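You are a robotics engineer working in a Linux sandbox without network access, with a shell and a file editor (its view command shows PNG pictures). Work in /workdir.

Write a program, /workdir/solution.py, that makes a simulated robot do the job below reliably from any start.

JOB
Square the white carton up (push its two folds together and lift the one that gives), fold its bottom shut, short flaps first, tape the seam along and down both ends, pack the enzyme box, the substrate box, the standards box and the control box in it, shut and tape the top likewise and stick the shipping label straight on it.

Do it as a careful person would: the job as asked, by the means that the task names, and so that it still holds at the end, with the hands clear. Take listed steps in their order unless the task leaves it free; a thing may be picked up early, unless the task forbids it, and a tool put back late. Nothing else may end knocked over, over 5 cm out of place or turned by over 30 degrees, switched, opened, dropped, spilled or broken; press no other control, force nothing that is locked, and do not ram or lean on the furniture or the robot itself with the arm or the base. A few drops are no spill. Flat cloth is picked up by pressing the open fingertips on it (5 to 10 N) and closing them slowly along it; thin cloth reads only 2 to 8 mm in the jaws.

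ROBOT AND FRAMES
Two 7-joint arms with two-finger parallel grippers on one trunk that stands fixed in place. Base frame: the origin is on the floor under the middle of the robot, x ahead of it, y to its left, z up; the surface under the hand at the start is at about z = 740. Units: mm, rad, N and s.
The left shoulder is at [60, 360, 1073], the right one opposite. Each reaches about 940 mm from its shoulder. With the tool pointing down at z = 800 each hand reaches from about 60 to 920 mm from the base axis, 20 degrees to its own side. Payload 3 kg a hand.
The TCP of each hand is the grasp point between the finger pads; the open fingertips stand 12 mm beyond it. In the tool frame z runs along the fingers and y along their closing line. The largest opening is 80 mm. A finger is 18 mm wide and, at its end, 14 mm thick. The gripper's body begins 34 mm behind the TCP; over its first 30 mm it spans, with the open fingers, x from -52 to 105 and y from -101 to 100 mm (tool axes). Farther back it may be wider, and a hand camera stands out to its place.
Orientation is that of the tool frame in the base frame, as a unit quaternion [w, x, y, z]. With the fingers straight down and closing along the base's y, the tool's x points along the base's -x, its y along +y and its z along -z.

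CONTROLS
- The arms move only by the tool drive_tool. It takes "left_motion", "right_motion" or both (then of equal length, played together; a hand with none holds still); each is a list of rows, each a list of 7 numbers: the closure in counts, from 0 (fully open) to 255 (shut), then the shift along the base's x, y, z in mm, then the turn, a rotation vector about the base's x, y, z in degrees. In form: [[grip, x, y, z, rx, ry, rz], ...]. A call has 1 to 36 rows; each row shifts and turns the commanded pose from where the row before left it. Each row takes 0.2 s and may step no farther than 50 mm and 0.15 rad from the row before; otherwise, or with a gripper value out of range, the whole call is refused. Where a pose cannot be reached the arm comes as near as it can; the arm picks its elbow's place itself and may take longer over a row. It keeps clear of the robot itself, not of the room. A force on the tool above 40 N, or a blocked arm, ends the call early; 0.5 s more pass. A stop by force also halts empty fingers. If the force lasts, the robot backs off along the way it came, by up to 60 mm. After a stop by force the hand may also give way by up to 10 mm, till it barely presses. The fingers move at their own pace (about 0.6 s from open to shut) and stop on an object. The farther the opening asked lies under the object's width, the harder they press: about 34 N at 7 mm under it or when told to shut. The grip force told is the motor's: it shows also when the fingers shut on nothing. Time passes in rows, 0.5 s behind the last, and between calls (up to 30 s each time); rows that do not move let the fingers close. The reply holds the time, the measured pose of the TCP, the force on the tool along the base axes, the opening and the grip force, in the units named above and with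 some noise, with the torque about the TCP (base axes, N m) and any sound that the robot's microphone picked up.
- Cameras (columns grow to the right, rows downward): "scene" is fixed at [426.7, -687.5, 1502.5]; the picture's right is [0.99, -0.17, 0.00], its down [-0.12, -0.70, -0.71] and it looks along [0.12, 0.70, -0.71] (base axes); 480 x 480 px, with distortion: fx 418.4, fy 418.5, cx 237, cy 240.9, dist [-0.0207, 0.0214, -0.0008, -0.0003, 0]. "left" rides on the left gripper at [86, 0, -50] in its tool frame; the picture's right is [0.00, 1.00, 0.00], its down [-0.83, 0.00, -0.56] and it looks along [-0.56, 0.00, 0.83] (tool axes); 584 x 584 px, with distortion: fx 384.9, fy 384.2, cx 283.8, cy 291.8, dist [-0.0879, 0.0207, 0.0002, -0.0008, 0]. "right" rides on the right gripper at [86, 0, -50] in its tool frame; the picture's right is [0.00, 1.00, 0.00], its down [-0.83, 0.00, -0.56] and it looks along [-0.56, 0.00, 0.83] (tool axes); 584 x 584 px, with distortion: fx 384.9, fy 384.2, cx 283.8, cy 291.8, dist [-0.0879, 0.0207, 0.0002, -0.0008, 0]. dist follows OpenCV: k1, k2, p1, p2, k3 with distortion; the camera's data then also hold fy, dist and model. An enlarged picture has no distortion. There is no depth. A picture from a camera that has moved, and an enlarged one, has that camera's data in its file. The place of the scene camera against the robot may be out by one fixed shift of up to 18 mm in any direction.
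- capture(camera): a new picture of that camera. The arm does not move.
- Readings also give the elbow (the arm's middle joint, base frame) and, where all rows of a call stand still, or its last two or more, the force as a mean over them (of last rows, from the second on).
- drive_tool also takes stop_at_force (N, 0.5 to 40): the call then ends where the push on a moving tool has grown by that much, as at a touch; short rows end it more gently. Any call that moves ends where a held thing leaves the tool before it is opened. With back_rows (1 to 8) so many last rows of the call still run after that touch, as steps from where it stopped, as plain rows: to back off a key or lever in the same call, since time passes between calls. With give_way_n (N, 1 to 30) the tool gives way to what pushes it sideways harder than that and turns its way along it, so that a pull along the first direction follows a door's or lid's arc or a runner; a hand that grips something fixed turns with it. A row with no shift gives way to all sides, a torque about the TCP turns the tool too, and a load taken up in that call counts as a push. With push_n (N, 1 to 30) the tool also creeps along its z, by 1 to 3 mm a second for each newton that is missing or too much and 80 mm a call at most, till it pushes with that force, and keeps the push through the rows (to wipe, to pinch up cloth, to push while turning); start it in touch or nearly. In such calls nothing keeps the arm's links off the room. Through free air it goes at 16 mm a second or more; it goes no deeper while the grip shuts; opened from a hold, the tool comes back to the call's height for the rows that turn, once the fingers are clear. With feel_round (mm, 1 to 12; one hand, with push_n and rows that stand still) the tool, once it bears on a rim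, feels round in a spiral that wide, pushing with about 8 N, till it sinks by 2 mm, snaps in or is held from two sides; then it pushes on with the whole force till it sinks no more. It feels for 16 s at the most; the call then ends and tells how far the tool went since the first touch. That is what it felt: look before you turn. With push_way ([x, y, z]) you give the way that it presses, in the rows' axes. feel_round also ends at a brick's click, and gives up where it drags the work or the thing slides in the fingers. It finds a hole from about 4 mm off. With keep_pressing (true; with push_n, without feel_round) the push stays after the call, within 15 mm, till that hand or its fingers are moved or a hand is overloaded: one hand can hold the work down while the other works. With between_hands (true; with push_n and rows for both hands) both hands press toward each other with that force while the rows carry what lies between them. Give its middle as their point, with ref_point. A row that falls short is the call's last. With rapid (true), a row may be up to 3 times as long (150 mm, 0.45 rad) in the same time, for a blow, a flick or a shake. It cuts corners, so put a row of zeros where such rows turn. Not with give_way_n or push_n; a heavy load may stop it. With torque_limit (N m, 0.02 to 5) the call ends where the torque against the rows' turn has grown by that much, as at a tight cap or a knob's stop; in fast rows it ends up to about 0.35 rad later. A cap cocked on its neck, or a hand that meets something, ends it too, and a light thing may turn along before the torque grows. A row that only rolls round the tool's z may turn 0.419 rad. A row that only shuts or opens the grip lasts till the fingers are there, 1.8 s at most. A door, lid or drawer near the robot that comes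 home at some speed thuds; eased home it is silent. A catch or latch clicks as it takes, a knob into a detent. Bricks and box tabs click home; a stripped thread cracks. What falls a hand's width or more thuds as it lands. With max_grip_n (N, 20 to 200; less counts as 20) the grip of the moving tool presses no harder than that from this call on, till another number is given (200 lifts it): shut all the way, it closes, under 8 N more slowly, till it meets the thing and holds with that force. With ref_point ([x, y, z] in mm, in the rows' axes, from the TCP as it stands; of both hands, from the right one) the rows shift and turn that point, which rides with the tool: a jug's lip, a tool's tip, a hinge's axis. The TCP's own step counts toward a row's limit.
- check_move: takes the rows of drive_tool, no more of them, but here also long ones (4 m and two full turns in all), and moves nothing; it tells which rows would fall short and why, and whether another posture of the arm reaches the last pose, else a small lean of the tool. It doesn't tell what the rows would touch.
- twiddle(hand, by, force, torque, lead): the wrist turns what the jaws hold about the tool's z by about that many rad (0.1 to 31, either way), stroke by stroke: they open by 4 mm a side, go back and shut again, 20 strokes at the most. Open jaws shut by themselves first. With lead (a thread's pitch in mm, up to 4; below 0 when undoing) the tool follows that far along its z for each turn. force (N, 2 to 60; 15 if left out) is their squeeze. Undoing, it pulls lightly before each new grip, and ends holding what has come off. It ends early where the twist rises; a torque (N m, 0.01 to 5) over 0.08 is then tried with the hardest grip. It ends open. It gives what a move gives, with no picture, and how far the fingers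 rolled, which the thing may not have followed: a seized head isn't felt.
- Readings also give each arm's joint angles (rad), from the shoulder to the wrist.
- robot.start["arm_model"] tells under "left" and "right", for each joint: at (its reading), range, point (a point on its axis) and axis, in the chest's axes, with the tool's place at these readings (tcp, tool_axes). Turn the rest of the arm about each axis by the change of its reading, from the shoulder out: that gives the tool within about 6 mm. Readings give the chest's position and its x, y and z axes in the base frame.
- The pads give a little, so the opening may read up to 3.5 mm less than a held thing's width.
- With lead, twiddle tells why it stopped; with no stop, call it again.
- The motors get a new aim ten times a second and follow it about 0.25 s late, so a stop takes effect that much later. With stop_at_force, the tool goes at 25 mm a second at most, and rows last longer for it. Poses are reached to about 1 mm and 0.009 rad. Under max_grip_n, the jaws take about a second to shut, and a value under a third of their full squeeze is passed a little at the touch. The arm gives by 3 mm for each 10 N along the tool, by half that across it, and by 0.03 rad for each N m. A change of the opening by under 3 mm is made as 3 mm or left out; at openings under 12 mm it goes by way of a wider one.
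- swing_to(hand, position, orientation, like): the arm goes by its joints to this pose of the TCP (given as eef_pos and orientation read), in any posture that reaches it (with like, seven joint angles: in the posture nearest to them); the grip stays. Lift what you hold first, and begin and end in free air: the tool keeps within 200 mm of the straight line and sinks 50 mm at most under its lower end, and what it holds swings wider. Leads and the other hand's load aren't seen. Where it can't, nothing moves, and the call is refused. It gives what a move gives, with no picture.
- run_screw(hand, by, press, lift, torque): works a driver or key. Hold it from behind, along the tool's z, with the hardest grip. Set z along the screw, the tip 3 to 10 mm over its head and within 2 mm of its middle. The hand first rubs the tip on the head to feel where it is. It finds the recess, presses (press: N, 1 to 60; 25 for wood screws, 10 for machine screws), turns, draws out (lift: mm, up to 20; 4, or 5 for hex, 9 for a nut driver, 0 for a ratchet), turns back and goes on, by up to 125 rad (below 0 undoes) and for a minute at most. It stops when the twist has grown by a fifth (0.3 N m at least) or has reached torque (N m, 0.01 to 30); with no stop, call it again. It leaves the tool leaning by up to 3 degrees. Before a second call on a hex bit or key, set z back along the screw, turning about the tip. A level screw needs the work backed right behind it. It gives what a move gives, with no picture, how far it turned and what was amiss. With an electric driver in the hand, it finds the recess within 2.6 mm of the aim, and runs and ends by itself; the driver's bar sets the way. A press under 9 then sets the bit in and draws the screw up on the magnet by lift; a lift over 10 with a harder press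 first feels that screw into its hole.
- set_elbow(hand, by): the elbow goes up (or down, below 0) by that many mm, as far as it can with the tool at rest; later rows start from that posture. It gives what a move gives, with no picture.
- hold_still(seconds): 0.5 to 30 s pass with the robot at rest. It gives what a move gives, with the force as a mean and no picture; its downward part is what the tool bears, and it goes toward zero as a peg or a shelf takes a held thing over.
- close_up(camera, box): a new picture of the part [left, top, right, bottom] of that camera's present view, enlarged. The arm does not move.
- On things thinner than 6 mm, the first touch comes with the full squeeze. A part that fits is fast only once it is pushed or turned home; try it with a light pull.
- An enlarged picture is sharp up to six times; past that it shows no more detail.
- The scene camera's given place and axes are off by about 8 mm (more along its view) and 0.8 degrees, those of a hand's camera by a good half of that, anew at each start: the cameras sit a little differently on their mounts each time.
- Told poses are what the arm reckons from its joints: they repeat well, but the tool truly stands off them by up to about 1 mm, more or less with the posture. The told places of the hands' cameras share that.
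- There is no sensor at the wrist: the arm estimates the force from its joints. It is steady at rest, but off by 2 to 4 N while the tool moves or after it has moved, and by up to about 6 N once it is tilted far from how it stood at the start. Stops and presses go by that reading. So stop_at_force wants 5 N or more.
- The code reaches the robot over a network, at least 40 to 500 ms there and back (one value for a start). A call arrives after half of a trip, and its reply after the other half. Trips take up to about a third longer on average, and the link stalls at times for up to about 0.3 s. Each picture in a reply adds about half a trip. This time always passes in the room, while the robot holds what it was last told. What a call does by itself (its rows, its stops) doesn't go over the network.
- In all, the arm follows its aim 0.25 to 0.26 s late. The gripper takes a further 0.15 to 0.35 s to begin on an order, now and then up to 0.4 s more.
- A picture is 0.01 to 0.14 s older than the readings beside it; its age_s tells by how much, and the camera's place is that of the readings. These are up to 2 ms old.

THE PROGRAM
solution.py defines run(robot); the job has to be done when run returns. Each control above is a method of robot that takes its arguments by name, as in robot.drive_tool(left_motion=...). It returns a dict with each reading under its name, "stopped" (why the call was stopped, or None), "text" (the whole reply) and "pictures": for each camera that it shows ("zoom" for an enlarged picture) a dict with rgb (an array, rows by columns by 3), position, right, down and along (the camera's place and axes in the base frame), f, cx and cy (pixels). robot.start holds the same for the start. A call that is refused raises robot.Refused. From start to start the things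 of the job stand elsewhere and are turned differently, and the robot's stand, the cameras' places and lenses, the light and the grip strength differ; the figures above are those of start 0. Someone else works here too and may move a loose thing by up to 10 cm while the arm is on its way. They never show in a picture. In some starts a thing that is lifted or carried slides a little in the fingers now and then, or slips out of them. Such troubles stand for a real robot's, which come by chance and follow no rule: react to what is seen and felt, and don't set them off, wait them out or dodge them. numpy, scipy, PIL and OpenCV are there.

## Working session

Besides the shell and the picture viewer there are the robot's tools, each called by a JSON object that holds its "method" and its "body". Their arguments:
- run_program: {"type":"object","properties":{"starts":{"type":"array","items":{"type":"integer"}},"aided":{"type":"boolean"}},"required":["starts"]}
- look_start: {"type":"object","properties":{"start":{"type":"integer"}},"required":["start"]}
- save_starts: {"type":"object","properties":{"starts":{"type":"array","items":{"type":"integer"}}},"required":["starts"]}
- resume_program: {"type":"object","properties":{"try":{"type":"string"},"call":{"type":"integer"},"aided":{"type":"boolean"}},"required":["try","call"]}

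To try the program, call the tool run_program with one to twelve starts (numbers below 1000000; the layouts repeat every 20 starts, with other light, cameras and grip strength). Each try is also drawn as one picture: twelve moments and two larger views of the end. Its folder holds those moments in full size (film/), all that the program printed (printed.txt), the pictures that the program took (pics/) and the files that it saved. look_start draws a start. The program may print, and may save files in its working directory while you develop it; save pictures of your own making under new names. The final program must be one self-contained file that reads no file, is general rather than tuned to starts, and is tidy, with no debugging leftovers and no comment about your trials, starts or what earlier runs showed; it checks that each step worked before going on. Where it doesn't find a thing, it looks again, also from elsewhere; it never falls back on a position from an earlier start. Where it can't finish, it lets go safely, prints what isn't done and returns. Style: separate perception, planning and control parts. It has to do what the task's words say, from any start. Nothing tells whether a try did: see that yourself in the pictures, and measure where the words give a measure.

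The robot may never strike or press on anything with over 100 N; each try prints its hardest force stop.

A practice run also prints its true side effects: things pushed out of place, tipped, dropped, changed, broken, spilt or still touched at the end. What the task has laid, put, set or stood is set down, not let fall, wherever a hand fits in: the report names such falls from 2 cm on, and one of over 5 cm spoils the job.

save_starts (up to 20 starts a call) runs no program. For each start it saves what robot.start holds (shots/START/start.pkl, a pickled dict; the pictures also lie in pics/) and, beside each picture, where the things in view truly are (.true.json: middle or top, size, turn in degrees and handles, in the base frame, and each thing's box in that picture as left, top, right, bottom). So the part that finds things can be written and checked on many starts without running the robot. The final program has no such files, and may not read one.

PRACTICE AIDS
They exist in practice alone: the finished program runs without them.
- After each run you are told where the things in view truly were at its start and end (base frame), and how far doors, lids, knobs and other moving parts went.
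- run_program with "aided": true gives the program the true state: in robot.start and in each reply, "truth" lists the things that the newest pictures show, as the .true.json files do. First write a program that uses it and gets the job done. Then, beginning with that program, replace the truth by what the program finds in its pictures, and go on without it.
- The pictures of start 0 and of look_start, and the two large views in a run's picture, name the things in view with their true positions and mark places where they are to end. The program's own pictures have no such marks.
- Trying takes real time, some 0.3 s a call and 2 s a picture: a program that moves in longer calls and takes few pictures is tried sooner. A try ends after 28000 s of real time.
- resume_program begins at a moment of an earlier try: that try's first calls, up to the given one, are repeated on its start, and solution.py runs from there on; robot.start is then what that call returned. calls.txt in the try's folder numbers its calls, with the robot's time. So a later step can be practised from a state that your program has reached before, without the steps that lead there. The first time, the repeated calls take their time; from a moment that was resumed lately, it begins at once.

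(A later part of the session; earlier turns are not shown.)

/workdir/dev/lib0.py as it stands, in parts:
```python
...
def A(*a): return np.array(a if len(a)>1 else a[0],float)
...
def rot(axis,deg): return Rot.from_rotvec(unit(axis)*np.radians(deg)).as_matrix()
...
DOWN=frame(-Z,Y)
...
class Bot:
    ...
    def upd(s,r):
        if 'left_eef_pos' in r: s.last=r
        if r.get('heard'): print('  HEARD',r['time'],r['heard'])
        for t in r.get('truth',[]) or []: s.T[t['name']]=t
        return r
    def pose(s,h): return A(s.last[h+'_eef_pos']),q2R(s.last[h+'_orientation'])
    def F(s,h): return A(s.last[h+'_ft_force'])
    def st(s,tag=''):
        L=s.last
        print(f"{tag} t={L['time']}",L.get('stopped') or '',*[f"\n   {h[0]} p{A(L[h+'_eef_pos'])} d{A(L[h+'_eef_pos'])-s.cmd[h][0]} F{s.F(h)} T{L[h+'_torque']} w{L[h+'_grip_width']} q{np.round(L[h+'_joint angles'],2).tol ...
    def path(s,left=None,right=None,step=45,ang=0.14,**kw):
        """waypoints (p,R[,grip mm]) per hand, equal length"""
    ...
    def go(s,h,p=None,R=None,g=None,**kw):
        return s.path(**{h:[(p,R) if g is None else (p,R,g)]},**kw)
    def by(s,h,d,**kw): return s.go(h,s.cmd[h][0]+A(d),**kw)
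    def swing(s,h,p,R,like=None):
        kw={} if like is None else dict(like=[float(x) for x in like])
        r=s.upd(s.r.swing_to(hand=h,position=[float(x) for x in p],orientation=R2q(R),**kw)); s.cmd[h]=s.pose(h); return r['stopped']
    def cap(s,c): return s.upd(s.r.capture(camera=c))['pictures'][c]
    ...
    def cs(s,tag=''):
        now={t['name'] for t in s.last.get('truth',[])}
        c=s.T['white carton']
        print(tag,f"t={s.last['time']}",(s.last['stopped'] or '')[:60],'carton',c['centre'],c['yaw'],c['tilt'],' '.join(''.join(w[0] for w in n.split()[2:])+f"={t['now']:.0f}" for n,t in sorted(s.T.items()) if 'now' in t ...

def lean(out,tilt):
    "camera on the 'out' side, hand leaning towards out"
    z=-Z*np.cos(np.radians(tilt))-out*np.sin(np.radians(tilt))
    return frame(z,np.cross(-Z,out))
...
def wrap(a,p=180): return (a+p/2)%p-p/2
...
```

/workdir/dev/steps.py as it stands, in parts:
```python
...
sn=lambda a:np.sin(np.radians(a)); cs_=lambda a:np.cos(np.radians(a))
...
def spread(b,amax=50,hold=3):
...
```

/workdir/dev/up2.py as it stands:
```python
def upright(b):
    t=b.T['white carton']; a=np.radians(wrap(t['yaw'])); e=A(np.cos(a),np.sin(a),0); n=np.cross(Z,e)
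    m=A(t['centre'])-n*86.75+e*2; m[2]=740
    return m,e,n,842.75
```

View /workdir/tmp/m1.jpg

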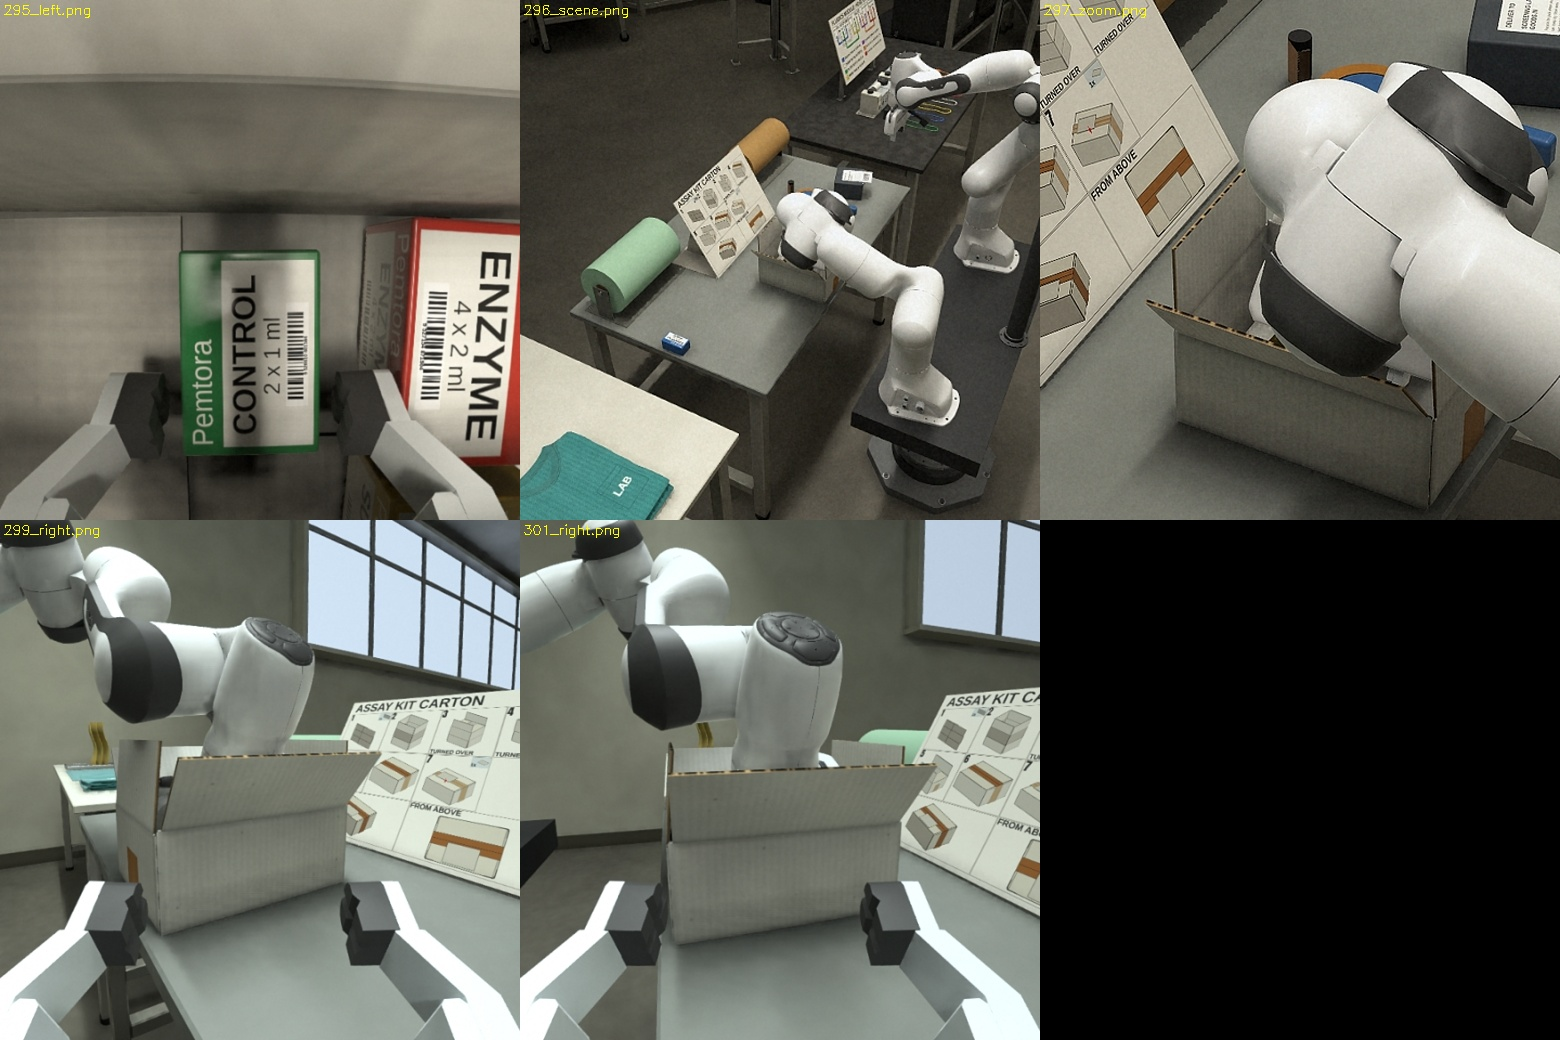

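```bash
cd /workdir
cat > dev/e13.py <<'E'
SIZE=dict(enzyme=(70,45,36),substrate=(80,50,38),standards=(75,42,34),control=(60,40,32))
def bs(b,nm,tag):
    b.cap('left'); t=b.T[nm+' box']; m,e,n,h=upright(b); d=A(t['centre'])-m
    print(nm[:3],tag,A(d@e,d@n,d[2]),t['yaw'],t['tilt'],'m',m[:2],'F',b.F('left'),b.last['left_grip_width'],b.pose('left')[0]-b.cmd['left'][0])
def pack(b,nm,row,nc,nt,T,C):
    m,e,n,h=C; L,W,H=SIZE[nm]; t=b.T[nm+' box']; c=A(t['centre']); c[2]=740+H
    d=rot(Z,wrap(t['yaw']-90))@Y; R=lean(d,-T); p=c+(nt-nc)*d-Z*2; R1=lean(n,-T)
    b.path(left=[(p+Z*250,R,W+24),(p+Z*60,R)]); b.path(left=[(p,R),(p,R)],step=15); b.path(left=[(p,R,0)]*2); b.path(left=[(p+Z*30,R)],step=10)
    s=25 if row==1 else 0; Rb=rot(n,-s); Rf=Rb@R1
    pf=m+e*25+n*nt+Z*4.5+Rb@(e*W/2+Z*(H-2)) if row==1 else m-e*6+n*nt+Z*(4+H-2)
    pin=pf-e*(5 if row==1 else -6)
    top=pin.copy(); top[2]=740+250
    b.path(left=[(p+Z*220,R),(top,Rf)],step=35)
    b.path(left=[(pin+Z*35,Rf)],step=15)
    b.path(left=[(pf+Z*22,Rf),(pf,Rf)],step=5); bs(b,nm,'down')
    b.path(left=[(pf,Rf,W+(24 if row==1 else 12))]*3); bs(b,nm,'open')
    b.path(left=[(pin+Z*35,Rf)],step=8)
    Q=lambda x,y,z,T,w:(m+e*x+n*y+Z*z,lean(n,-T),w)
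    if row==1 and nc>0:
        b.path(left=[Q(-4,28,75,34,0)]*3+[Q(-4,28,38,34,0)]+[Q(-4,28,38,34,w) for w in range(15,66,10)]+[Q(-4,28,38,34,0)]*2+[Q(-4,4,40,23,0)]+[Q(-4,4,40,23,w) for w in range(15,56,10)]+[Q(-4,4,40,23,30),Q(-4,4,75,23,30)],step=8,ang=.07); bs(b,nm,'nudged'); bs(b,'standards','nudged')
    if row==2 and nc<0:
        b.path(left=[Q(-6,36,75,37,0)]*3+[Q(-6,36,38,37,0),Q(-6,8,38,24,0),Q(-6,16,38,26,0),Q(-6,16,75,26,0)],step=6,ang=.07); bs(b,nm,'nudged')
    b.by('left',Z*180,step=25); bs(b,nm,'out')
def run(robot):
    b=Bot(robot); b.cap('scene'); b.cap('left'); C=upright(b)
    b.swing('right',(420,-450,1080),DOWN,like=(0,-.2,0,2.3,0,1,0))
    for nm,x in(('standards',770),('control',440),('substrate',660),('enzyme',550)):
        p=A(b.T[nm+' box']['centre']); R=DOWN; q=A(x,470,p[2]+1); R2=lean(Y,0)
        b.path(left=[(p+Z*100,R,80),(p,R),(p,R,0),(p,R),(p,R),(p+Z*70,R),(q+Z*70,R2),(q+Z*10,R2),(q,R2),(q,R2),(q,R2,80),(q,R2),(q+Z*100,R2)]); b.cap('left')
    pack(b,'standards',1,-25,0,22,C); pack(b,'control',1,48,30,35,C); pack(b,'substrate',2,-20,4,23,C); pack(b,'enzyme',2,41,26,33,C)
    b.go('left',(550,400,1050),DOWN); b.cap('scene'); b.cs()
E
./mk lib0.py steps.py up2.py e13.py
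```

```text
(no output)
```

{"method": "resume_program", "body": {"try": "029_start12", "call": 191, "aided": true}}

```text
start 12: the program ran to its end; ended at 628 s after 74 calls; force stops 0; side effects: control box was let fall 2 cm into its place; picture: runs/036_start12/film.png
truly, at the start (base frame, mm): white carton middle [581.0, 90.0, 742.0], turned -93.0 degrees; enzyme box middle [472.0, 345.0, 758.0], turned 0.0 degrees; white carton inside top [537.0, 92.0, 828.0], turned -93.0 degrees; substrate box middle [620.0, 319.0, 759.0], turned 176.0 degrees; standards box middle [734.0, 297.0, 757.0], turned 45.0 degrees; control box middle [542.0, 499.0, 756.0], turned -172.0 degrees; white carton back top flap middle [666.0, -85.0, 752.0], turned to 0.0 degrees (shut 90.0, open 0.0); white carton back wall middle [572.0, -80.0, 752.0], turned to 178.0 degrees (shut 90.0, open 0.0); leaflet middle [885.0, -17.0, 873.0], turned -89.0 degrees; blue tape gun middle [664.0, -334.0, 769.0], turned 0.0 degrees; white carton left bottom flap middle [494.0, 130.0, 749.0], turned to 0.0 degrees (shut 90.0, open 0.0); white carton left wall middle [583.0, 125.0, 749.0], turned to 2.0 degrees (shut 90.0, open 0.0); white carton back bottom flap middle [478.0, -75.0, 752.0], turned to 0.0 degrees (shut 90.0, open 0.0); white carton front bottom flap middle [488.0, 95.0, 742.0], turned to 0.0 degrees (shut 90.0, open 0.0); white carton front top flap middle [675.0, 85.0, 742.0], turned to 0.0 degrees (shut 90.0, open 0.0); white carton left top flap middle [673.0, 120.0, 749.0], turned to 0.0 degrees (shut 90.0, open 0.0)
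truly, at the end (base frame, mm): white carton middle [539.0, 137.0, 792.0], turned 1.0 degrees; enzyme box middle [534.0, 93.0, 762.0], turned -90.0 degrees; white carton inside top [540.0, 50.0, 748.0], turned 1.0 degrees; substrate box middle [533.0, 8.0, 762.0], turned 90.0 degrees; standards box middle [601.0, 21.0, 764.0], turned -92.0 degrees; control box middle [602.0, 98.0, 763.0], turned 101.0 degrees; shipping label middle [581.0, -517.0, 815.0], turned -72.0 degrees; white carton front top flap middle [539.0, 162.0, 878.0], turned to -36.8 degrees (shut 90.0, open 0.0); label feeder middle [606.0, -508.0, 777.0], turned -72.0 degrees; white carton right top flap middle [664.0, 51.0, 882.0], turned to -0.6 degrees (shut 90.0, open 0.0); white carton left top flap middle [423.0, 49.0, 882.0], turned to 4.0 degrees (shut 90.0, open 0.0); blue tape gun middle [667.0, -337.0, 769.0], turned 0.0 degrees; white carton front bottom flap middle [539.0, 93.0, 742.0], turned to 90.2 degrees (shut 90.0, open 0.0); white carton right wall middle [664.0, 51.0, 792.0], turned to 88.7 degrees (shut 90.0, open 0.0)
truly, parts that move: white carton back top flap turns from 90 (shut) to 0 (open) degrees: 0 at the start, -37.1 to 0 on the way, -36.7 at the end; white carton back wall turns from 90 (shut) to 0 (open) degrees: 178 at the start, 91.3 to 178 on the way, 91.3 at the end; white carton left bottom flap turns from 90 (shut) to 0 (open) degrees: 0 at the start, 0 to 90 on the way, 89.9 at the end; white carton left wall turns from 90 (shut) to 0 (open) degrees: 2 at the start, 2 to 88.7 on the way, 88.7 at the end; white carton back bottom flap turns from 90 (shut) to 0 (open) degrees: 0 at the start, 0 to 90 on the way, 90 at the end; white carton front bottom flap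 turns from 90 (shut) to 0 (open) degrees: 0 at the start, 0 to 90.3 on the way, 90.2 at the end; white carton front top flap turns from 90 (shut) to 0 (open) degrees: 0 at the start, -37.2 to 0 on the way, -36.8 at the end; white carton left top flap turns from 90 (shut) to 0 (open) degrees: 0 at the start, -0.1 to 4 on the way, 4 at the end
STOP stopped in row 7 (left hand): the arm was blocked (forearm on something outside); the commanded pose is now the measured one ('left', array([574.7,  49.8, 802. ]))
sta down [ 39.  -26.2  48. ] -90.0 25 m [542.   51.2] F [-0.3  1.1  1. ] 40.5 [0. 0. 0.]
STOP stopped in row 3 (left hand): the arm was blocked (forearm on something outside); the commanded pose is now the measured one ('left', array([574.8,  48.5, 796.4]))
sta open [ 48.  -28.2  24. ] -89.0 0 m [541.   52.2] F [-2.2 -0.1  0. ] 65.5 [0. 0. 0.]
sta out [ 48.  -28.2  24. ] -89.0 0 m [541.   52.2] F [-0.6  0.2  0.6] 65.5 [-0.6 -0.  -0.1]
STOP stopped in row 7 (left hand): the arm was blocked (forearm on something outside); the commanded pose is now the measured one ('left', array([568.4,  80.3, 811.2]))
con down [33.  45.8 59. ] 90.0 26 m [541.   52.2] F [-1.4  0.5 -3.3] 39.5 [0. 0. 0.]
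STOP stopped in row 2 (left hand): the arm was blocked (forearm on something outside); the commanded pose is now the measured one ('left', array([571.8,  80.8, 799.4]))
con open [43.  45.8 23. ] 93.0 0 m [541.   52.2] F [-3.   0.1 -1.9] 64.5 [0. 0. 0.]
con nudged [60.  47.8 23. ] 100.0 0 m [542.   52.2] F [-0.6  0.4  0.3] 30.0 [-1.3 -0.5 -1.3]
sta nudged [ 56.  -29.2  24. ] -90.0 0 m [542.   52.2] F [-0.6  0.4  0.3] 30.0 [-1.3 -0.5 -1.3]
con out [60.  47.8 23. ] 100.0 0 m [542.   52.2] F [-0.9 -0.6 -1.5] 30.0 [-1.1  0.2 -1.1]
sub down [ -8.  -20.2  23. ] 90.0 0 m [542.   52.2] F [0.6 0.3 0. ] 48.8 [-0.2 -0.5 -1.2]
sub open [ -8.  -20.2  23. ] 90.0 0 m [542.   52.2] F [ 0.   0.  -1.6] 61.8 [-0.4 -0.6 -1.2]
sub nudged [-10.3 -42.1  22. ] 90.0 0 m [542.5  50.3] F [-0.8  0.4 -2. ] 0.0 [-0.5 -0.5 -1.1]
sub out [-10.3 -42.1  22. ] 90.0 0 m [542.5  50.3] F [-0.9  1.6 -1.6] 0.0 [-0.5 -0.7 -1.3]
enz down [-7.8 42.8 22. ] -90.0 0 m [542.5  50.3] F [-2.   0.7  2.3] 43.8 [-0.1 -1.  -1.8]
enz open [-7.8 42.8 22. ] -90.0 0 m [542.5  50.3] F [0.5 0.4 0.6] 56.8 [-0.1 -1.2 -2.9]
enz out [-7.8 42.8 22. ] -90.0 0 m [542.5  50.3] F [-1.8 -0.7  0.2] 56.8 [ 0.  -0.5 -1.7]
 t=627.0  carton [539.0, 137.0, 792.0] 1.0 90 fbf=90 ftf=-37 ltf=4 rw=89 FL [ 0.3 -1.6  0.2] FR [-1.4 -0.7 -0.5]
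```

```bash
cd /workdir && F=left N=15 ./v 8 190
```

```text
(no output)
```

View /workdir/tmp/m1.jpg

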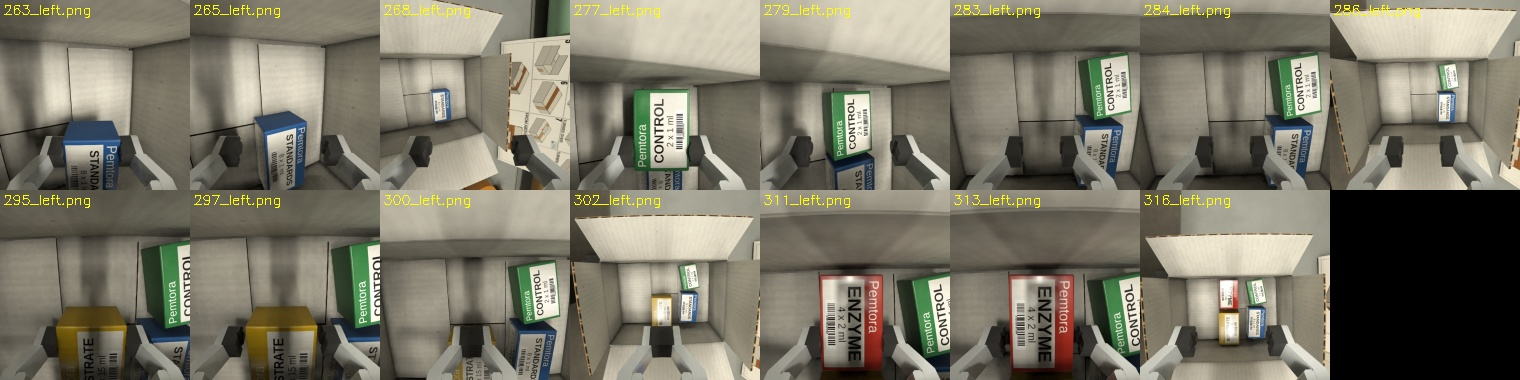

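```bash
cd /workdir
python3 - <<'E'
s=open('dev/e13.py').read()
s=s.replace("m,e,n,h=C; L,W,H","m,e,n,h=C; e=-e; L,W,H").replace("Rb=rot(n,-s)","Rb=rot(n,s)").replace("    pack(b,'standards',1","    spread(b,85,.5); b.go('right',(420,-400,1080),DOWN); b.cap('scene'); b.cs(); C=upright(b)\n    pack(b,'standards',1")
open('dev/e13.py','w').write(s)
E
cat > dev/e15.py <<'E'
def short_flaps(b,anear,afar):
    m,e,n,h=upright(b); m[2]=h-3.5
    def P(out,cam,a,r=50,gap=0):
        R=lean(cam,-8); s=np.sign(R[:,1]@out); r=min(r,36/max(-cs_(a),1e-3))
        d=Z*cs_(a)-out*sn(a); f=out*cs_(a)+Z*sn(a)
        if a<90: return m+out*121.75+d*(r+14)+f*(1.75+gap+np.interp(a,(0,15),(5,0)))-R@A(-9,-s*54,12),R,80
        return m+out*121.75+d*r+f*(1.75+gap)-R@A(-9,-s*40,12),R,80
    both=lambda L,**k:b.path(left=[P(-e,n,min(x[0],anear),*x[1:]) for x in L],right=[P(e,-n,min(x[0],afar),*x[1:]) for x in L],**k)
    L,Rr=P(-e,n,0,130,15),P(e,-n,0,130,15)
    b.path(left=[(L[0]+n*150,)+L[1:],L],right=[(Rr[0]-n*150,)+Rr[1:],Rr]); b.st()
    both([(0,50,15),(0,50,2)],step=12)
    for a0,a1 in((0,45),(45,90),(90,125),(125,155)):
        stop=both([(a,) for a in range(a0+5,a1+1,5)]); b.cs(a1); assert not stop
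    b.st(); b.cap('left'); b.cap('right')
    both([(a,) for a in range(150,84,-10)]); b.path(left=[(b.cmd['left'][0]+Z*25,None)]*2,right=[(b.cmd['right'][0]+Z*110,None),(b.cmd['right'][0]+Z*110-n*200,None)]); b.cs('rel')
def latch(b):
    m,e,n,h=upright(b); m[2]=h
    R=lean(n,0); p=m-e*(121.75-32)+n*25+Z*(12-1.75)
    b.path(left=[(p+Z*25,R,50),(p+Z*4,R)],step=10); b.go('left',p-Z*6,step=2); b.cs('rim')
    def P(a,r=60,gap=0,out=-n):
        d=Z*cs_(a)-out*sn(a); f=out*cs_(a)+Z*sn(a)
        R=lean(out,np.interp(a,(-45,60),(72,45))); return m-e*60+out*86.75+d*r+f*(1.75+gap+5)-R@A(-4,0,7),R,70
    w=P(-45,70,35); b.path(right=[(w[0]+Z*110,)+w[1:]]); b.path(right=[P(-45,88,35),P(-45,75,8)],step=15); b.st()
    for a0,a1 in((-45,-20),(-20,0),(0,20),(20,45)):
        stop=b.path(right=[P(a,np.interp(a,(-45,45),(75,62))) for a in range(a0+5,a1+1,5)]); b.cs(a1); assert not stop
    b.path(right=[P(a) for a in(35,25,15,5,-10)]); b.by('right',Z*100-n*80); b.by('left',Z*15,step=5); b.by('left',Z*110); b.by('left',n*200); b.cs('latched')
def long_flaps(b,a0=-45):
    m,e,n,h=upright(b); m[2]=h
    def P(out,a,r=55,gap=0):
        d=Z*cs_(a)-out*sn(a); f=out*cs_(a)+Z*sn(a)
        R=lean(out,np.interp(a,(-45,60),(72,35))); return m+out*86.75+d*r+f*(1.75+gap+5)-R@A(-4,0,7),R,70
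    both=lambda L,**k:b.path(left=[P(n,*x) for x in L],right=[P(-n,*x) for x in L],**k)
    up=lambda w:(w[0]+Z*110,)+w[1:]
    b.path(left=[up(P(n,a0,70,35))],right=[up(P(-n,a0,70,35))]); both([(a0,88,35),(a0,75,8)],step=15)
    for a0,a1 in((a0,0),(0,20),(20,35),(35,50),(50,90)):
        stop=both([(a,np.interp(a,(-45,90),(75,55))) for a in range(a0+5,a1+1,5)]); b.cs(a1); assert not stop
    both([(a,) for a in range(90,30,-5)]); b.path(**{k:[(b.cmd[k][0]+Z*70+s*n*150,None)] for k,s in(('left',1),('right',-1))}); b.cs('rel')
def run(robot):
    b=Bot(robot); b.cap('scene'); short_flaps(b,125,155); latch(b); long_flaps(b); b.cap('scene')
E
./mk lib0.py steps.py up2.py e13.py
```

```text
(no output)
```

{"method": "resume_program", "body": {"try": "029_start12", "call": 191, "aided": true}}

```text
start 12: the program ran to its end; ended at 649 s after 82 calls; force stops 0; side effects: none; picture: runs/037_start12/film.png
truly, at the start (base frame, mm): white carton middle [581.0, 90.0, 742.0], turned -93.0 degrees; enzyme box middle [472.0, 345.0, 758.0], turned 0.0 degrees; white carton inside top [537.0, 92.0, 828.0], turned -93.0 degrees; substrate box middle [620.0, 319.0, 759.0], turned 176.0 degrees; standards box middle [734.0, 297.0, 757.0], turned 45.0 degrees; control box middle [542.0, 499.0, 756.0], turned -172.0 degrees; white carton back top flap middle [666.0, -85.0, 752.0], turned to 0.0 degrees (shut 90.0, open 0.0); white carton back wall middle [572.0, -80.0, 752.0], turned to 178.0 degrees (shut 90.0, open 0.0); leaflet middle [885.0, -17.0, 873.0], turned -89.0 degrees; blue tape gun middle [664.0, -334.0, 769.0], turned 0.0 degrees; white carton left bottom flap middle [494.0, 130.0, 749.0], turned to 0.0 degrees (shut 90.0, open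 0.0); white carton left wall middle [583.0, 125.0, 749.0], turned to 2.0 degrees (shut 90.0, open 0.0); white carton back bottom flap middle [478.0, -75.0, 752.0], turned to 0.0 degrees (shut 90.0, open 0.0); white carton front bottom flap middle [488.0, 95.0, 742.0], turned to 0.0 degrees (shut 90.0, open 0.0); white carton front top flap middle [675.0, 85.0, 742.0], turned to 0.0 degrees (shut 90.0, open 0.0); white carton left top flap middle [673.0, 120.0, 749.0], turned to 0.0 degrees (shut 90.0, open 0.0)
truly, at the end (base frame, mm): white carton middle [538.0, 139.0, 792.0], turned 0.0 degrees; enzyme box middle [547.0, 93.0, 762.0], turned -91.0 degrees; white carton inside top [538.0, 52.0, 748.0], turned 0.0 degrees; substrate box middle [547.0, 10.0, 762.0], turned 90.0 degrees; standards box middle [483.0, 25.0, 764.0], turned -80.0 degrees; control box middle [480.0, 104.0, 763.0], turned 80.0 degrees; shipping label middle [581.0, -517.0, 815.0], turned -72.0 degrees; white carton front top flap middle [538.0, 170.0, 873.0], turned to -45.7 degrees (shut 90.0, open 0.0); label feeder middle [606.0, -508.0, 777.0], turned -72.0 degrees; white carton right top flap middle [662.0, 52.0, 882.0], turned to 0.2 degrees (shut 90.0, open 0.0); white carton left top flap middle [418.0, 52.0, 882.0], turned to -0.1 degrees (shut 90.0, open 0.0); white carton back top flap middle [542.0, -66.0, 873.0], turned to -46.0 degrees (shut 90.0, open 0.0); blue tape gun middle [667.0, -337.0, 769.0], turned 0.0 degrees; white carton front bottom flap middle [538.0, 96.0, 742.0], turned to 90.2 degrees (shut 90.0, open 0.0); white carton right wall middle [662.0, 52.0, 792.0], turned to 88.7 degrees (shut 90.0, open 0.0)
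truly, parts that move: white carton back top flap turns from 90 (shut) to 0 (open) degrees: 0 at the start, -86.9 to 0 on the way, -46 at the end; white carton back wall turns from 90 (shut) to 0 (open) degrees: 178 at the start, 91.3 to 178 on the way, 91.3 at the end; white carton left bottom flap turns from 90 (shut) to 0 (open) degrees: 0 at the start, 0 to 90 on the way, 89.9 at the end; white carton left wall turns from 90 (shut) to 0 (open) degrees: 2 at the start, 2 to 88.7 on the way, 88.7 at the end; white carton back bottom flap turns from 90 (shut) to 0 (open) degrees: 0 at the start, 0 to 90 on the way, 90 at the end; white carton front bottom flap turns from 90 (shut) to 0 (open) degrees: 0 at the start, 0 to 90.3 on the way, 90.2 at the end; white carton front top flap turns from 90 (shut) to 0 (open) degrees: 0 at the start, -86.5 to 0 on the way, -45.7 at the end; white carton left top flap turns from 90 (shut) to 0 (open) degrees: 0 at the start, -0.1 to 0 on the way, -0.1 at the end
None
 t=513.2  
   l p[540.2 115.3 921.7] d[ 0.2 -0.6  0.7] F[-0.5 -1.1 -0.6] T[0.06, -0.18, -0.04] w59.8 q[-0.74, 0.43, 1.17, 2.3, -0.4, 0.64, -0.87] 
   r p[540.  -11.3 920.4] d[ 0.   0.1 -0.6] F[ 0.4 -1.5  0.5] T[0.01, 0.03, 0.06] w60.0 q[0.34, 0.3, 0.27, 2.13, 0.1, 0.62, -1.05]
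spread t=517.5  carton [538.0, 139.0, 792.0] 0.0 90 bbf=90 btf=-87 fbf=90 ftf=-86 lw=89 rbf=90 FL [ 2.  -3.7  3.3] FR [-0.9  2.2  4.8]
rel t=524.4  carton [538.0, 139.0, 792.0] 0.0 90 bbf=90 btf=-46 fbf=90 ftf=-46 lw=89 FL [ 1.1  1.4 -0.4] FR [-1.6  0.1  0.3]
 t=527.5  carton [538.0, 139.0, 792.0] 0.0 90 fbf=90 ftf=-46 lbf=90 lw=89 rbf=90 rw=89 FL [-2.4 -2.7  0.3] FR [ 1.5  0.1 -1. ]
sta down [-36.  -24.2  30. ] -91.0 25 m [540.   52.2] F [-1.3  1.   1.5] 40.5 [ 0.9 -0.4  1.2]
sta open [-44.  -25.2  24. ] -91.0 0 m [540.   52.2] F [-0.9  0.5  1.5] 65.5 [ 0.9 -0.5  1.6]
sta out [-44.  -25.2  24. ] -91.0 0 m [540.   52.2] F [-0.5  0.6 -0.8] 65.5 [ 1.2 -0.   1.9]
con down [-35.   49.8  27. ] 90.0 25 m [540.   52.2] F [-1.5 -0.5  0.3] 39.2 [1.8 0.5 1.2]
con open [-41.   48.8  23. ] 92.0 0 m [540.   52.2] F [-1.4 -0.8  0.8] 64.2 [2.  0.5 1.4]
con nudged [-60.   51.8  23. ] 80.0 0 m [540.   52.2] F [0.4 0.1 0. ] 30.0 [ 1.9 -0.   1.6]
sta nudged [-54.  -26.2  24. ] -82.0 0 m [540.   52.2] F [0.4 0.1 0. ] 30.0 [ 1.9 -0.   1.6]
con out [-60.   51.8  23. ] 80.0 0 m [540.   52.2] F [-0.8 -0.1  0.1] 30.0 [1.2 0.5 2.1]
sub down [  7.  -20.2  23. ] 89.0 0 m [540.   52.2] F [-0.9  0.3 -0.1] 48.8 [ 1.3 -0.1  1.7]
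sub open [  7.  -20.2  23. ] 89.0 0 m [540.   52.2] F [-1.2  0.6  0.8] 61.8 [ 1.3 -0.1  1.6]
sub nudged [  7.  -42.2  22. ] 90.0 0 m [540.   52.2] F [-0.2 -1.  -0.1] 0.0 [ 1.5 -0.2  1.4]
sub out [  7.  -42.2  22. ] 90.0 0 m [540.   52.2] F [-0.4 -2.2 -0.5] 0.0 [1.4 0.2 2. ]
enz down [ 7.  40.8 22. ] -91.0 0 m [540.   52.2] F [-0.4  1.8  0.7] 43.5 [ 0.9 -0.   0.8]
enz open [ 7.  40.8 22. ] -91.0 0 m [540.   52.2] F [ 0.   1.3 -0.5] 57.5 [ 0.8 -0.   0.7]
enz out [ 7.  40.8 22. ] -91.0 0 m [540.   52.2] F [-0.4  0.  -1. ] 57.5 [ 0.8 -0.2  0.2]
 t=648.9  carton [538.0, 139.0, 792.0] 0.0 90 btf=-46 fbf=90 ftf=-46 rw=89 FL [0.6 0.5 0.2] FR [-1.3 -0.8 -0.3]
```

```bash
cd /workdir; ./mk lib0.py steps.py up2.py e15.py
```

```text
(no output)
```

{"method": "resume_program", "body": {"try": "037_start12", "call": 273, "aided": true}}

```text
start 12: the program crashed; ended at 708 s after 29 calls; force stops 1, the hardest at 49 N; side effects: kit carton back top is still touched; kit carton front top is still touched; picture: runs/038_start12/film.png
truly, at the start (base frame, mm): white carton middle [581.0, 90.0, 742.0], turned -93.0 degrees; enzyme box middle [472.0, 345.0, 758.0], turned 0.0 degrees; white carton inside top [537.0, 92.0, 828.0], turned -93.0 degrees; substrate box middle [620.0, 319.0, 759.0], turned 176.0 degrees; standards box middle [734.0, 297.0, 757.0], turned 45.0 degrees; control box middle [542.0, 499.0, 756.0], turned -172.0 degrees; white carton back top flap middle [666.0, -85.0, 752.0], turned to 0.0 degrees (shut 90.0, open 0.0); white carton back wall middle [572.0, -80.0, 752.0], turned to 178.0 degrees (shut 90.0, open 0.0); leaflet middle [885.0, -17.0, 873.0], turned -89.0 degrees; blue tape gun middle [664.0, -334.0, 769.0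], turned 0.0 degrees; white carton left bottom flap middle [494.0, 130.0, 749.0], turned to 0.0 degrees (shut 90.0, open 0.0); white carton left wall middle [583.0, 125.0, 749.0], turned to 2.0 degrees (shut 90.0, open 0.0); white carton back bottom flap middle [478.0, -75.0, 752.0], turned to 0.0 degrees (shut 90.0, open 0.0); white carton front bottom flap middle [488.0, 95.0, 742.0], turned to 0.0 degrees (shut 90.0, open 0.0); white carton front top flap middle [675.0, 85.0, 742.0], turned to 0.0 degrees (shut 90.0, open 0.0); white carton left top flap middle [673.0, 120.0, 749.0], turned to 0.0 degrees (shut 90.0, open 0.0)
truly, at the end (base frame, mm): white carton middle [539.0, 137.0, 792.0], turned 3.0 degrees; enzyme box middle [550.0, 92.0, 762.0], turned -88.0 degrees; white carton inside top [543.0, 51.0, 748.0], turned 3.0 degrees; substrate box middle [548.0, 9.0, 762.0], turned 92.0 degrees; standards box middle [485.0, 20.0, 764.0], turned -79.0 degrees; control box middle [481.0, 98.0, 763.0], turned 81.0 degrees; white carton front top flap middle [539.0, 129.0, 885.0], turned to 11.5 degrees (shut 90.0, open 0.0); white carton back top flap middle [545.0, -29.0, 886.0], turned to 9.5 degrees (shut 90.0, open 0.0); white carton back wall middle [546.0, -36.0, 792.0], turned to 89.8 degrees (shut 90.0, open 0.0); white carton left top flap middle [463.0, 47.0, 849.0], turned to 76.4 degrees (shut 90.0, open 0.0); white carton front bottom flap middle [541.0, 94.0, 742.0], turned to 90.1 degrees (shut 90.0, open 0.0); white carton back bottom flap middle [544.0, 7.0, 742.0], turned to 90.0 degrees (shut 90.0, open 0.0); white carton left wall middle [421.0, 45.0, 792.0], turned to 90.2 degrees (shut 90.0, open 0.0); white carton left bottom flap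 middle [464.0, 47.0, 745.0], turned to 89.8 degrees (shut 90.0, open 0.0); leaflet middle [885.0, -17.0, 873.0], turned -89.0 degrees
truly, parts that move: white carton back top flap turns from 90 (shut) to 0 (open) degrees: 0 at the start, -86.9 to 27.7 on the way, 9.5 at the end; white carton back wall turns from 90 (shut) to 0 (open) degrees: 178 at the start, 88.6 to 178 on the way, 89.8 at the end; white carton left bottom flap turns from 90 (shut) to 0 (open) degrees: 0 at the start, 0 to 90 on the way, 89.8 at the end; white carton left wall turns from 90 (shut) to 0 (open) degrees: 2 at the start, 2 to 91.4 on the way, 90.2 at the end; white carton back bottom flap turns from 90 (shut) to 0 (open) degrees: 0 at the start, 0 to 90.1 on the way, 90 at the end; white carton front bottom flap turns from 90 (shut) to 0 (open) degrees: 0 at the start, 0 to 90.3 on the way, 90.1 at the end; white carton front top flap turns from 90 (shut) to 0 (open) degrees: 0 at the start, -86.5 to 12.9 on the way, 11.5 at the end; white carton left top flap turns from 90 (shut) to 0 (open) degrees: 0 at the start, -0.1 to 123 on the way, 76.4 at the end
1 0.3 5.1] F[ 1.2  0.5 17.3] T[-0.08, 0.39, -0.02] w49.5 q[-1.28, -0.6, 1.97, 2.38, 0.92, 0.73, -1.56] 
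   r p[ 482.  -123.9  884.2] d[ -1.3 -17.1   0.5] F[-1.2 -0.8  0.6] T[0.02, -0.13, -0.02] w70.0 q[-1.18, 1.11, 1.29, 2.54, 0.65, 0.35, -2.28]
-20 t=683.3  carton [537.0, 139.0, 792.0] 1.0 90 bbf=90 btf=-30 fbf=90 ftf=-46 lbf=90 ltf=94 lw=89 rbf=90 rtf=80 FL [ 1.2  1.2 17.3] FR [-0.9 -1.9 -0.7]
0 t=684.8  carton [537.0, 139.0, 792.0] 1.0 90 bbf=90 btf=-13 fbf=90 ftf=-46 lbf=90 ltf=94 lw=89 rbf=90 rtf=80 FL [ 1.3  1.5 16.6] FR [-1.7 -4.8  0.7]
20 t=686.3  carton [537.0, 139.0, 792.0] 1.0 90 bbf=90 btf=5 fbf=90 ftf=-46 lbf=90 ltf=94 lw=89 rbf=90 rtf=80 FL [ 1.9  0.1 14.5] FR [ 1.  -3.1 -1.3]
45 t=688.0  carton [537.0, 145.0, 792.0] 3.0 90 bbf=90 btf=28 fbf=90 ftf=-46 lbf=90 ltf=94 lw=91 rbf=90 rtf=82 FL [ 1.6  0.6 14.8] FR [-2.2 -4.8  7.9]
latched t=695.6  carton [537.0, 145.0, 792.0] 3.0 90 bbf=90 btf=4 fbf=90 ftf=-46 lbf=90 ltf=77 lw=91 rtf=80 rw=91 FL [-0.8 -1.  -0.9] FR [-1.1 -1.2  0.8]
0 t=704.6  carton [539.0, 123.0, 792.0] 3.0 90 bbf=90 btf=4 fbf=90 ftf=-16 ltf=77 lw=91 rbf=90 rtf=80 rw=91 FL [ 1.6  1.8 -1.1] FR [-1.  -2.9 -0.6]
20 t=706.1  carton [537.0, 137.0, 792.0] 3.0 90 bbf=90 btf=10 fbf=90 ftf=13 ltf=78 lw=90 rbf=90 rtf=80 rw=90 FL [-1.1  5.3  2.7] FR [ 1.1 -7.6  5.4]
STOP stopped in row 3 (right hand): the force on the tool passed its limit at 49 N (the readings are from after the stop); the commanded pose is now the measured one ('left', array([542.1, 141. , 910.5])) ('right', array([550.6, -42.1, 910.7]))
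35 t=707.5 stopped in row 3 (right hand): the force on the tool passed  carton [539.0, 137.0, 792.0] 3.0 90 bbf=90 btf=10 fbf=90 ftf=12 ltf=76 lw=90 rbf=90 rtf=80 rw=90 FL [-1.2  4.8  4.8] FR [-0.7 -8.7  2.4]
Traceback (most recent call last):
  File "solution.py", line 227, in run
    b=Bot(robot); b.cap('scene'); short_flaps(b,125,155); latch(b); long_flaps(b); b.cap('scene')
                                                                    ~~~~~~~~~~^^^
  File "solution.py", line 224, in long_flaps
    stop=both([(a,np.interp(a,(-45,90),(75,55))) for a in range(a0+5,a1+1,5)]); b.cs(a1); assert not stop
                                                                                                 ^^^^^^^^
AssertionError
```

```bash
cd /workdir && ./p | cut -c1-200 | head -16; F="left|right" N=2 ./v 2 450
```

```text
 t=653.6  
   l p[342.7  59.2 996.1] d[ 0.2 -0.3 -0.3] F[-2.1 -0.4 -0.4] T[0.01, 0.04, -0.29] w79.5 q[-0.3, -0.56, 1.12, 2.51, 0.47, 1.05, -1.11] 
   r p[735.5  27.8 996.3] d[ -2.  -17.2  -0.1] F[ 0.  -1.4  0.6] T[0.13, 0.06, 0.06] w80.0 q[0.47, 1.15, 0.32, 0.44, -0.4, 1.65, -0.97]
45 t=658.6  carton [538.0, 138.0, 792.0] 0.0 90 btf=-46 ftf=-46 lbf=90 ltf=44 lw=89 rbf=90 rtf=43 rw=89 FL [-4.   1.8  3.8] FR [ 4.1 -1.9  1.3]
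90 t=661.8  carton [537.0, 139.0, 792.0] 1.0 90 btf=-46 ftf=-46 lbf=90 ltf=89 lw=89 rbf=90 rtf=87 rw=89 FL [-3.3 -1.1  2.8] FR [-0.5 -2.5  3.3]
125 t=663.9  carton [537.0, 139.0, 792.0] 1.0 90 bbf=90 fbf=90 lbf=90 ltf=122 lw=89 rbf=90 rtf=120 rw=89 FL [ 2.7 -2.5  3.3] FR [-2.7 -1.3  4.1]
155 t=665.8  carton [537.0, 139.0, 792.0] 1.0 90 bbf=90 fbf=90 lbf=90 ltf=123 lw=89 rbf=90 rtf=148 rw=89 FL [ 3.8 -2.5  2.3] FR [-7.2 -0.1 -0.2]
 t=665.8  
   l p[421.3  59.6 826.1] d[1.1 0.1 1. ] F[ 3.8 -2.5  2.3] T[0.14, 0.05, -0.13] w80.0 q[-1.36, -0.53, 2.16, 2.4, 0.62, 0.62, -1.27] 
   r p[679.5  28.5 817.6] d[ -3.9 -16.5   0.5] F[-7.2 -0.1 -0.2] T[-0.12, -0.04, 0.21] w80.0 q[0.22, 1.03, 0.54, 1.25, -0.64, 1.12, -0.69]
rel t=672.0  carton [537.0, 139.0, 792.0] 1.0 90 bbf=90 btf=-46 fbf=90 ftf=-46 lbf=90 ltf=70 lw=89 rbf=90 rtf=80 FL [-0.6  0.  -2. ] FR [-1.3 -1.4  0.5]
rim t=675.6  carton [537.0, 139.0, 792.0] 1.0 90 bbf=90 btf=-46 fbf=90 ftf=-46 lbf=90 ltf=92 lw=89 rbf=90 rtf=80 FL [ 1.4  1.  18.3] FR [-0.7 -1.4  0.7]
 t=681.6  
   l p[451.4  76.  852.1] d[1.1 0.3 5.1] F[ 1.2  0.5 17.3] T[-0.08, 0.39, -0.02] w49.5 q[-1.28, -0.6, 1.97, 2.38, 0.92, 0.73, -1.56] 
   r p[ 482.  -123.9  884.2] d[ -1.3 -17.1   0.5] F[-1.2 -0.8  0.6] T[0.02, -0.13, -0.02] w70.0 q[-1.18, 1.11, 1.29, 2.54, 0.65, 0.35, -2.28]
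-20 t=683.3  carton [537.0, 139.0, 792.0] 1.0 90 bbf=90 btf=-30 fbf=90 ftf=-46 lbf=90 ltf=94 lw=89 rbf=90 rtf=80 FL [ 1.2  1.2 17.3] FR [-0.9 -1.9 -0.7]
```

View /workdir/tmp/m1.jpg

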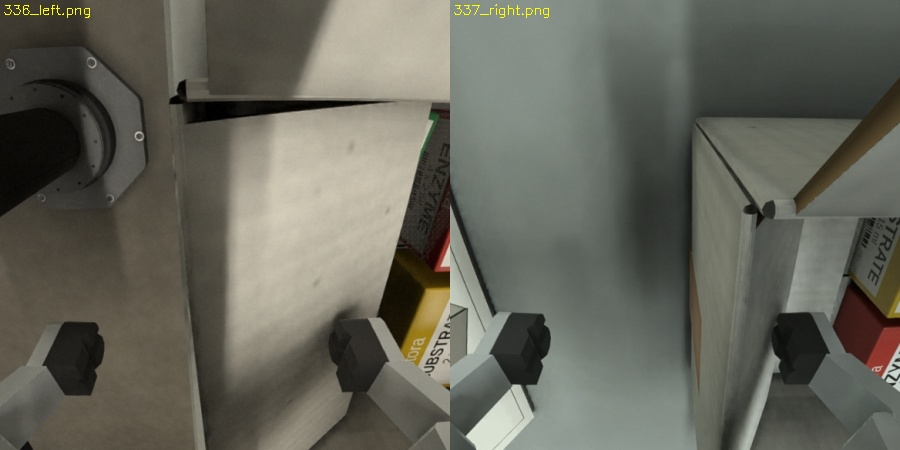

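```bash
cd /workdir && sed -n 274,290p runs/038_start12/calls.txt | tr '\n' ';'; sed '/^def run/,$d' dev/e15.py > dev/flaps.py; cat > dev/e16.py <<'E'
def run(robot):
    b=Bot(robot); b.cap('scene'); m,e,n,h=upright(b); m[2]=h-3.5
    def P(out,cam,a,r=50,gap=0):
        R=lean(cam,-8); s=np.sign(R[:,1]@out); r=min(r,36/max(-cs_(a),1e-3))
        d=Z*cs_(a)-out*sn(a); f=out*cs_(a)+Z*sn(a)
        if a<90: return m+out*121.75+d*(r+14)+f*(1.75+gap+np.interp(a,(0,15),(5,0)))-R@A(-9,-s*54,12),R,80
        return m+out*121.75+d*r+f*(1.75+gap)-R@A(-9,-s*40,12),R,80
    both=lambda L,**k:b.path(left=[P(-e,n,min(x,127)) for x in L],right=[P(e,-n,min(x,155)) for x in L],**k)
    for hold in (1,1,1,5,20,30,60,120):
        for k in range(max(1,hold//30)): b.upd(robot.hold_still(seconds=min(hold,30)))
        a=[b.T[f'white carton {s} top flap']['now'] for s in('left','right')]
        both(range(150,54,-10)); b.upd(robot.hold_still(seconds=1)); b.cap('left'); b.cap('right'); print(hold,a,[b.T[f'white carton {s} top flap']['now'] for s in('left','right')])
        if hold<120: both(range(60,156,5))
    for k in range(3):
        b.upd(robot.hold_still(seconds=20)); b.cap('left'); b.cap('right'); print([b.T[f'white carton {s} top flap']['now'] for s in('left','right')])
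    b.by('right',(0,0,100));b.by('right',(200,200,150)); print(b.last['text'][:500]); print([k for k in b.last])
E
./mk lib0.py steps.py up2.py e16.py
```

```text
274 649.3 s capture;275 653.6 s drive_tool;276 656.1 s drive_tool;277 658.6 s drive_tool;278 661.8 s drive_tool;279 663.9 s drive_tool;280 665.8 s drive_tool;281 666.0 s capture;282 666.3 s capture;283 668.5 s drive_tool;284 672.0 s drive_tool;285 673.9 s drive_tool;286 675.6 s drive_tool;287 679.1 s drive_tool;288 681.6 s drive_tool;289 683.3 s drive_tool;290 684.8 s drive_tool;
```

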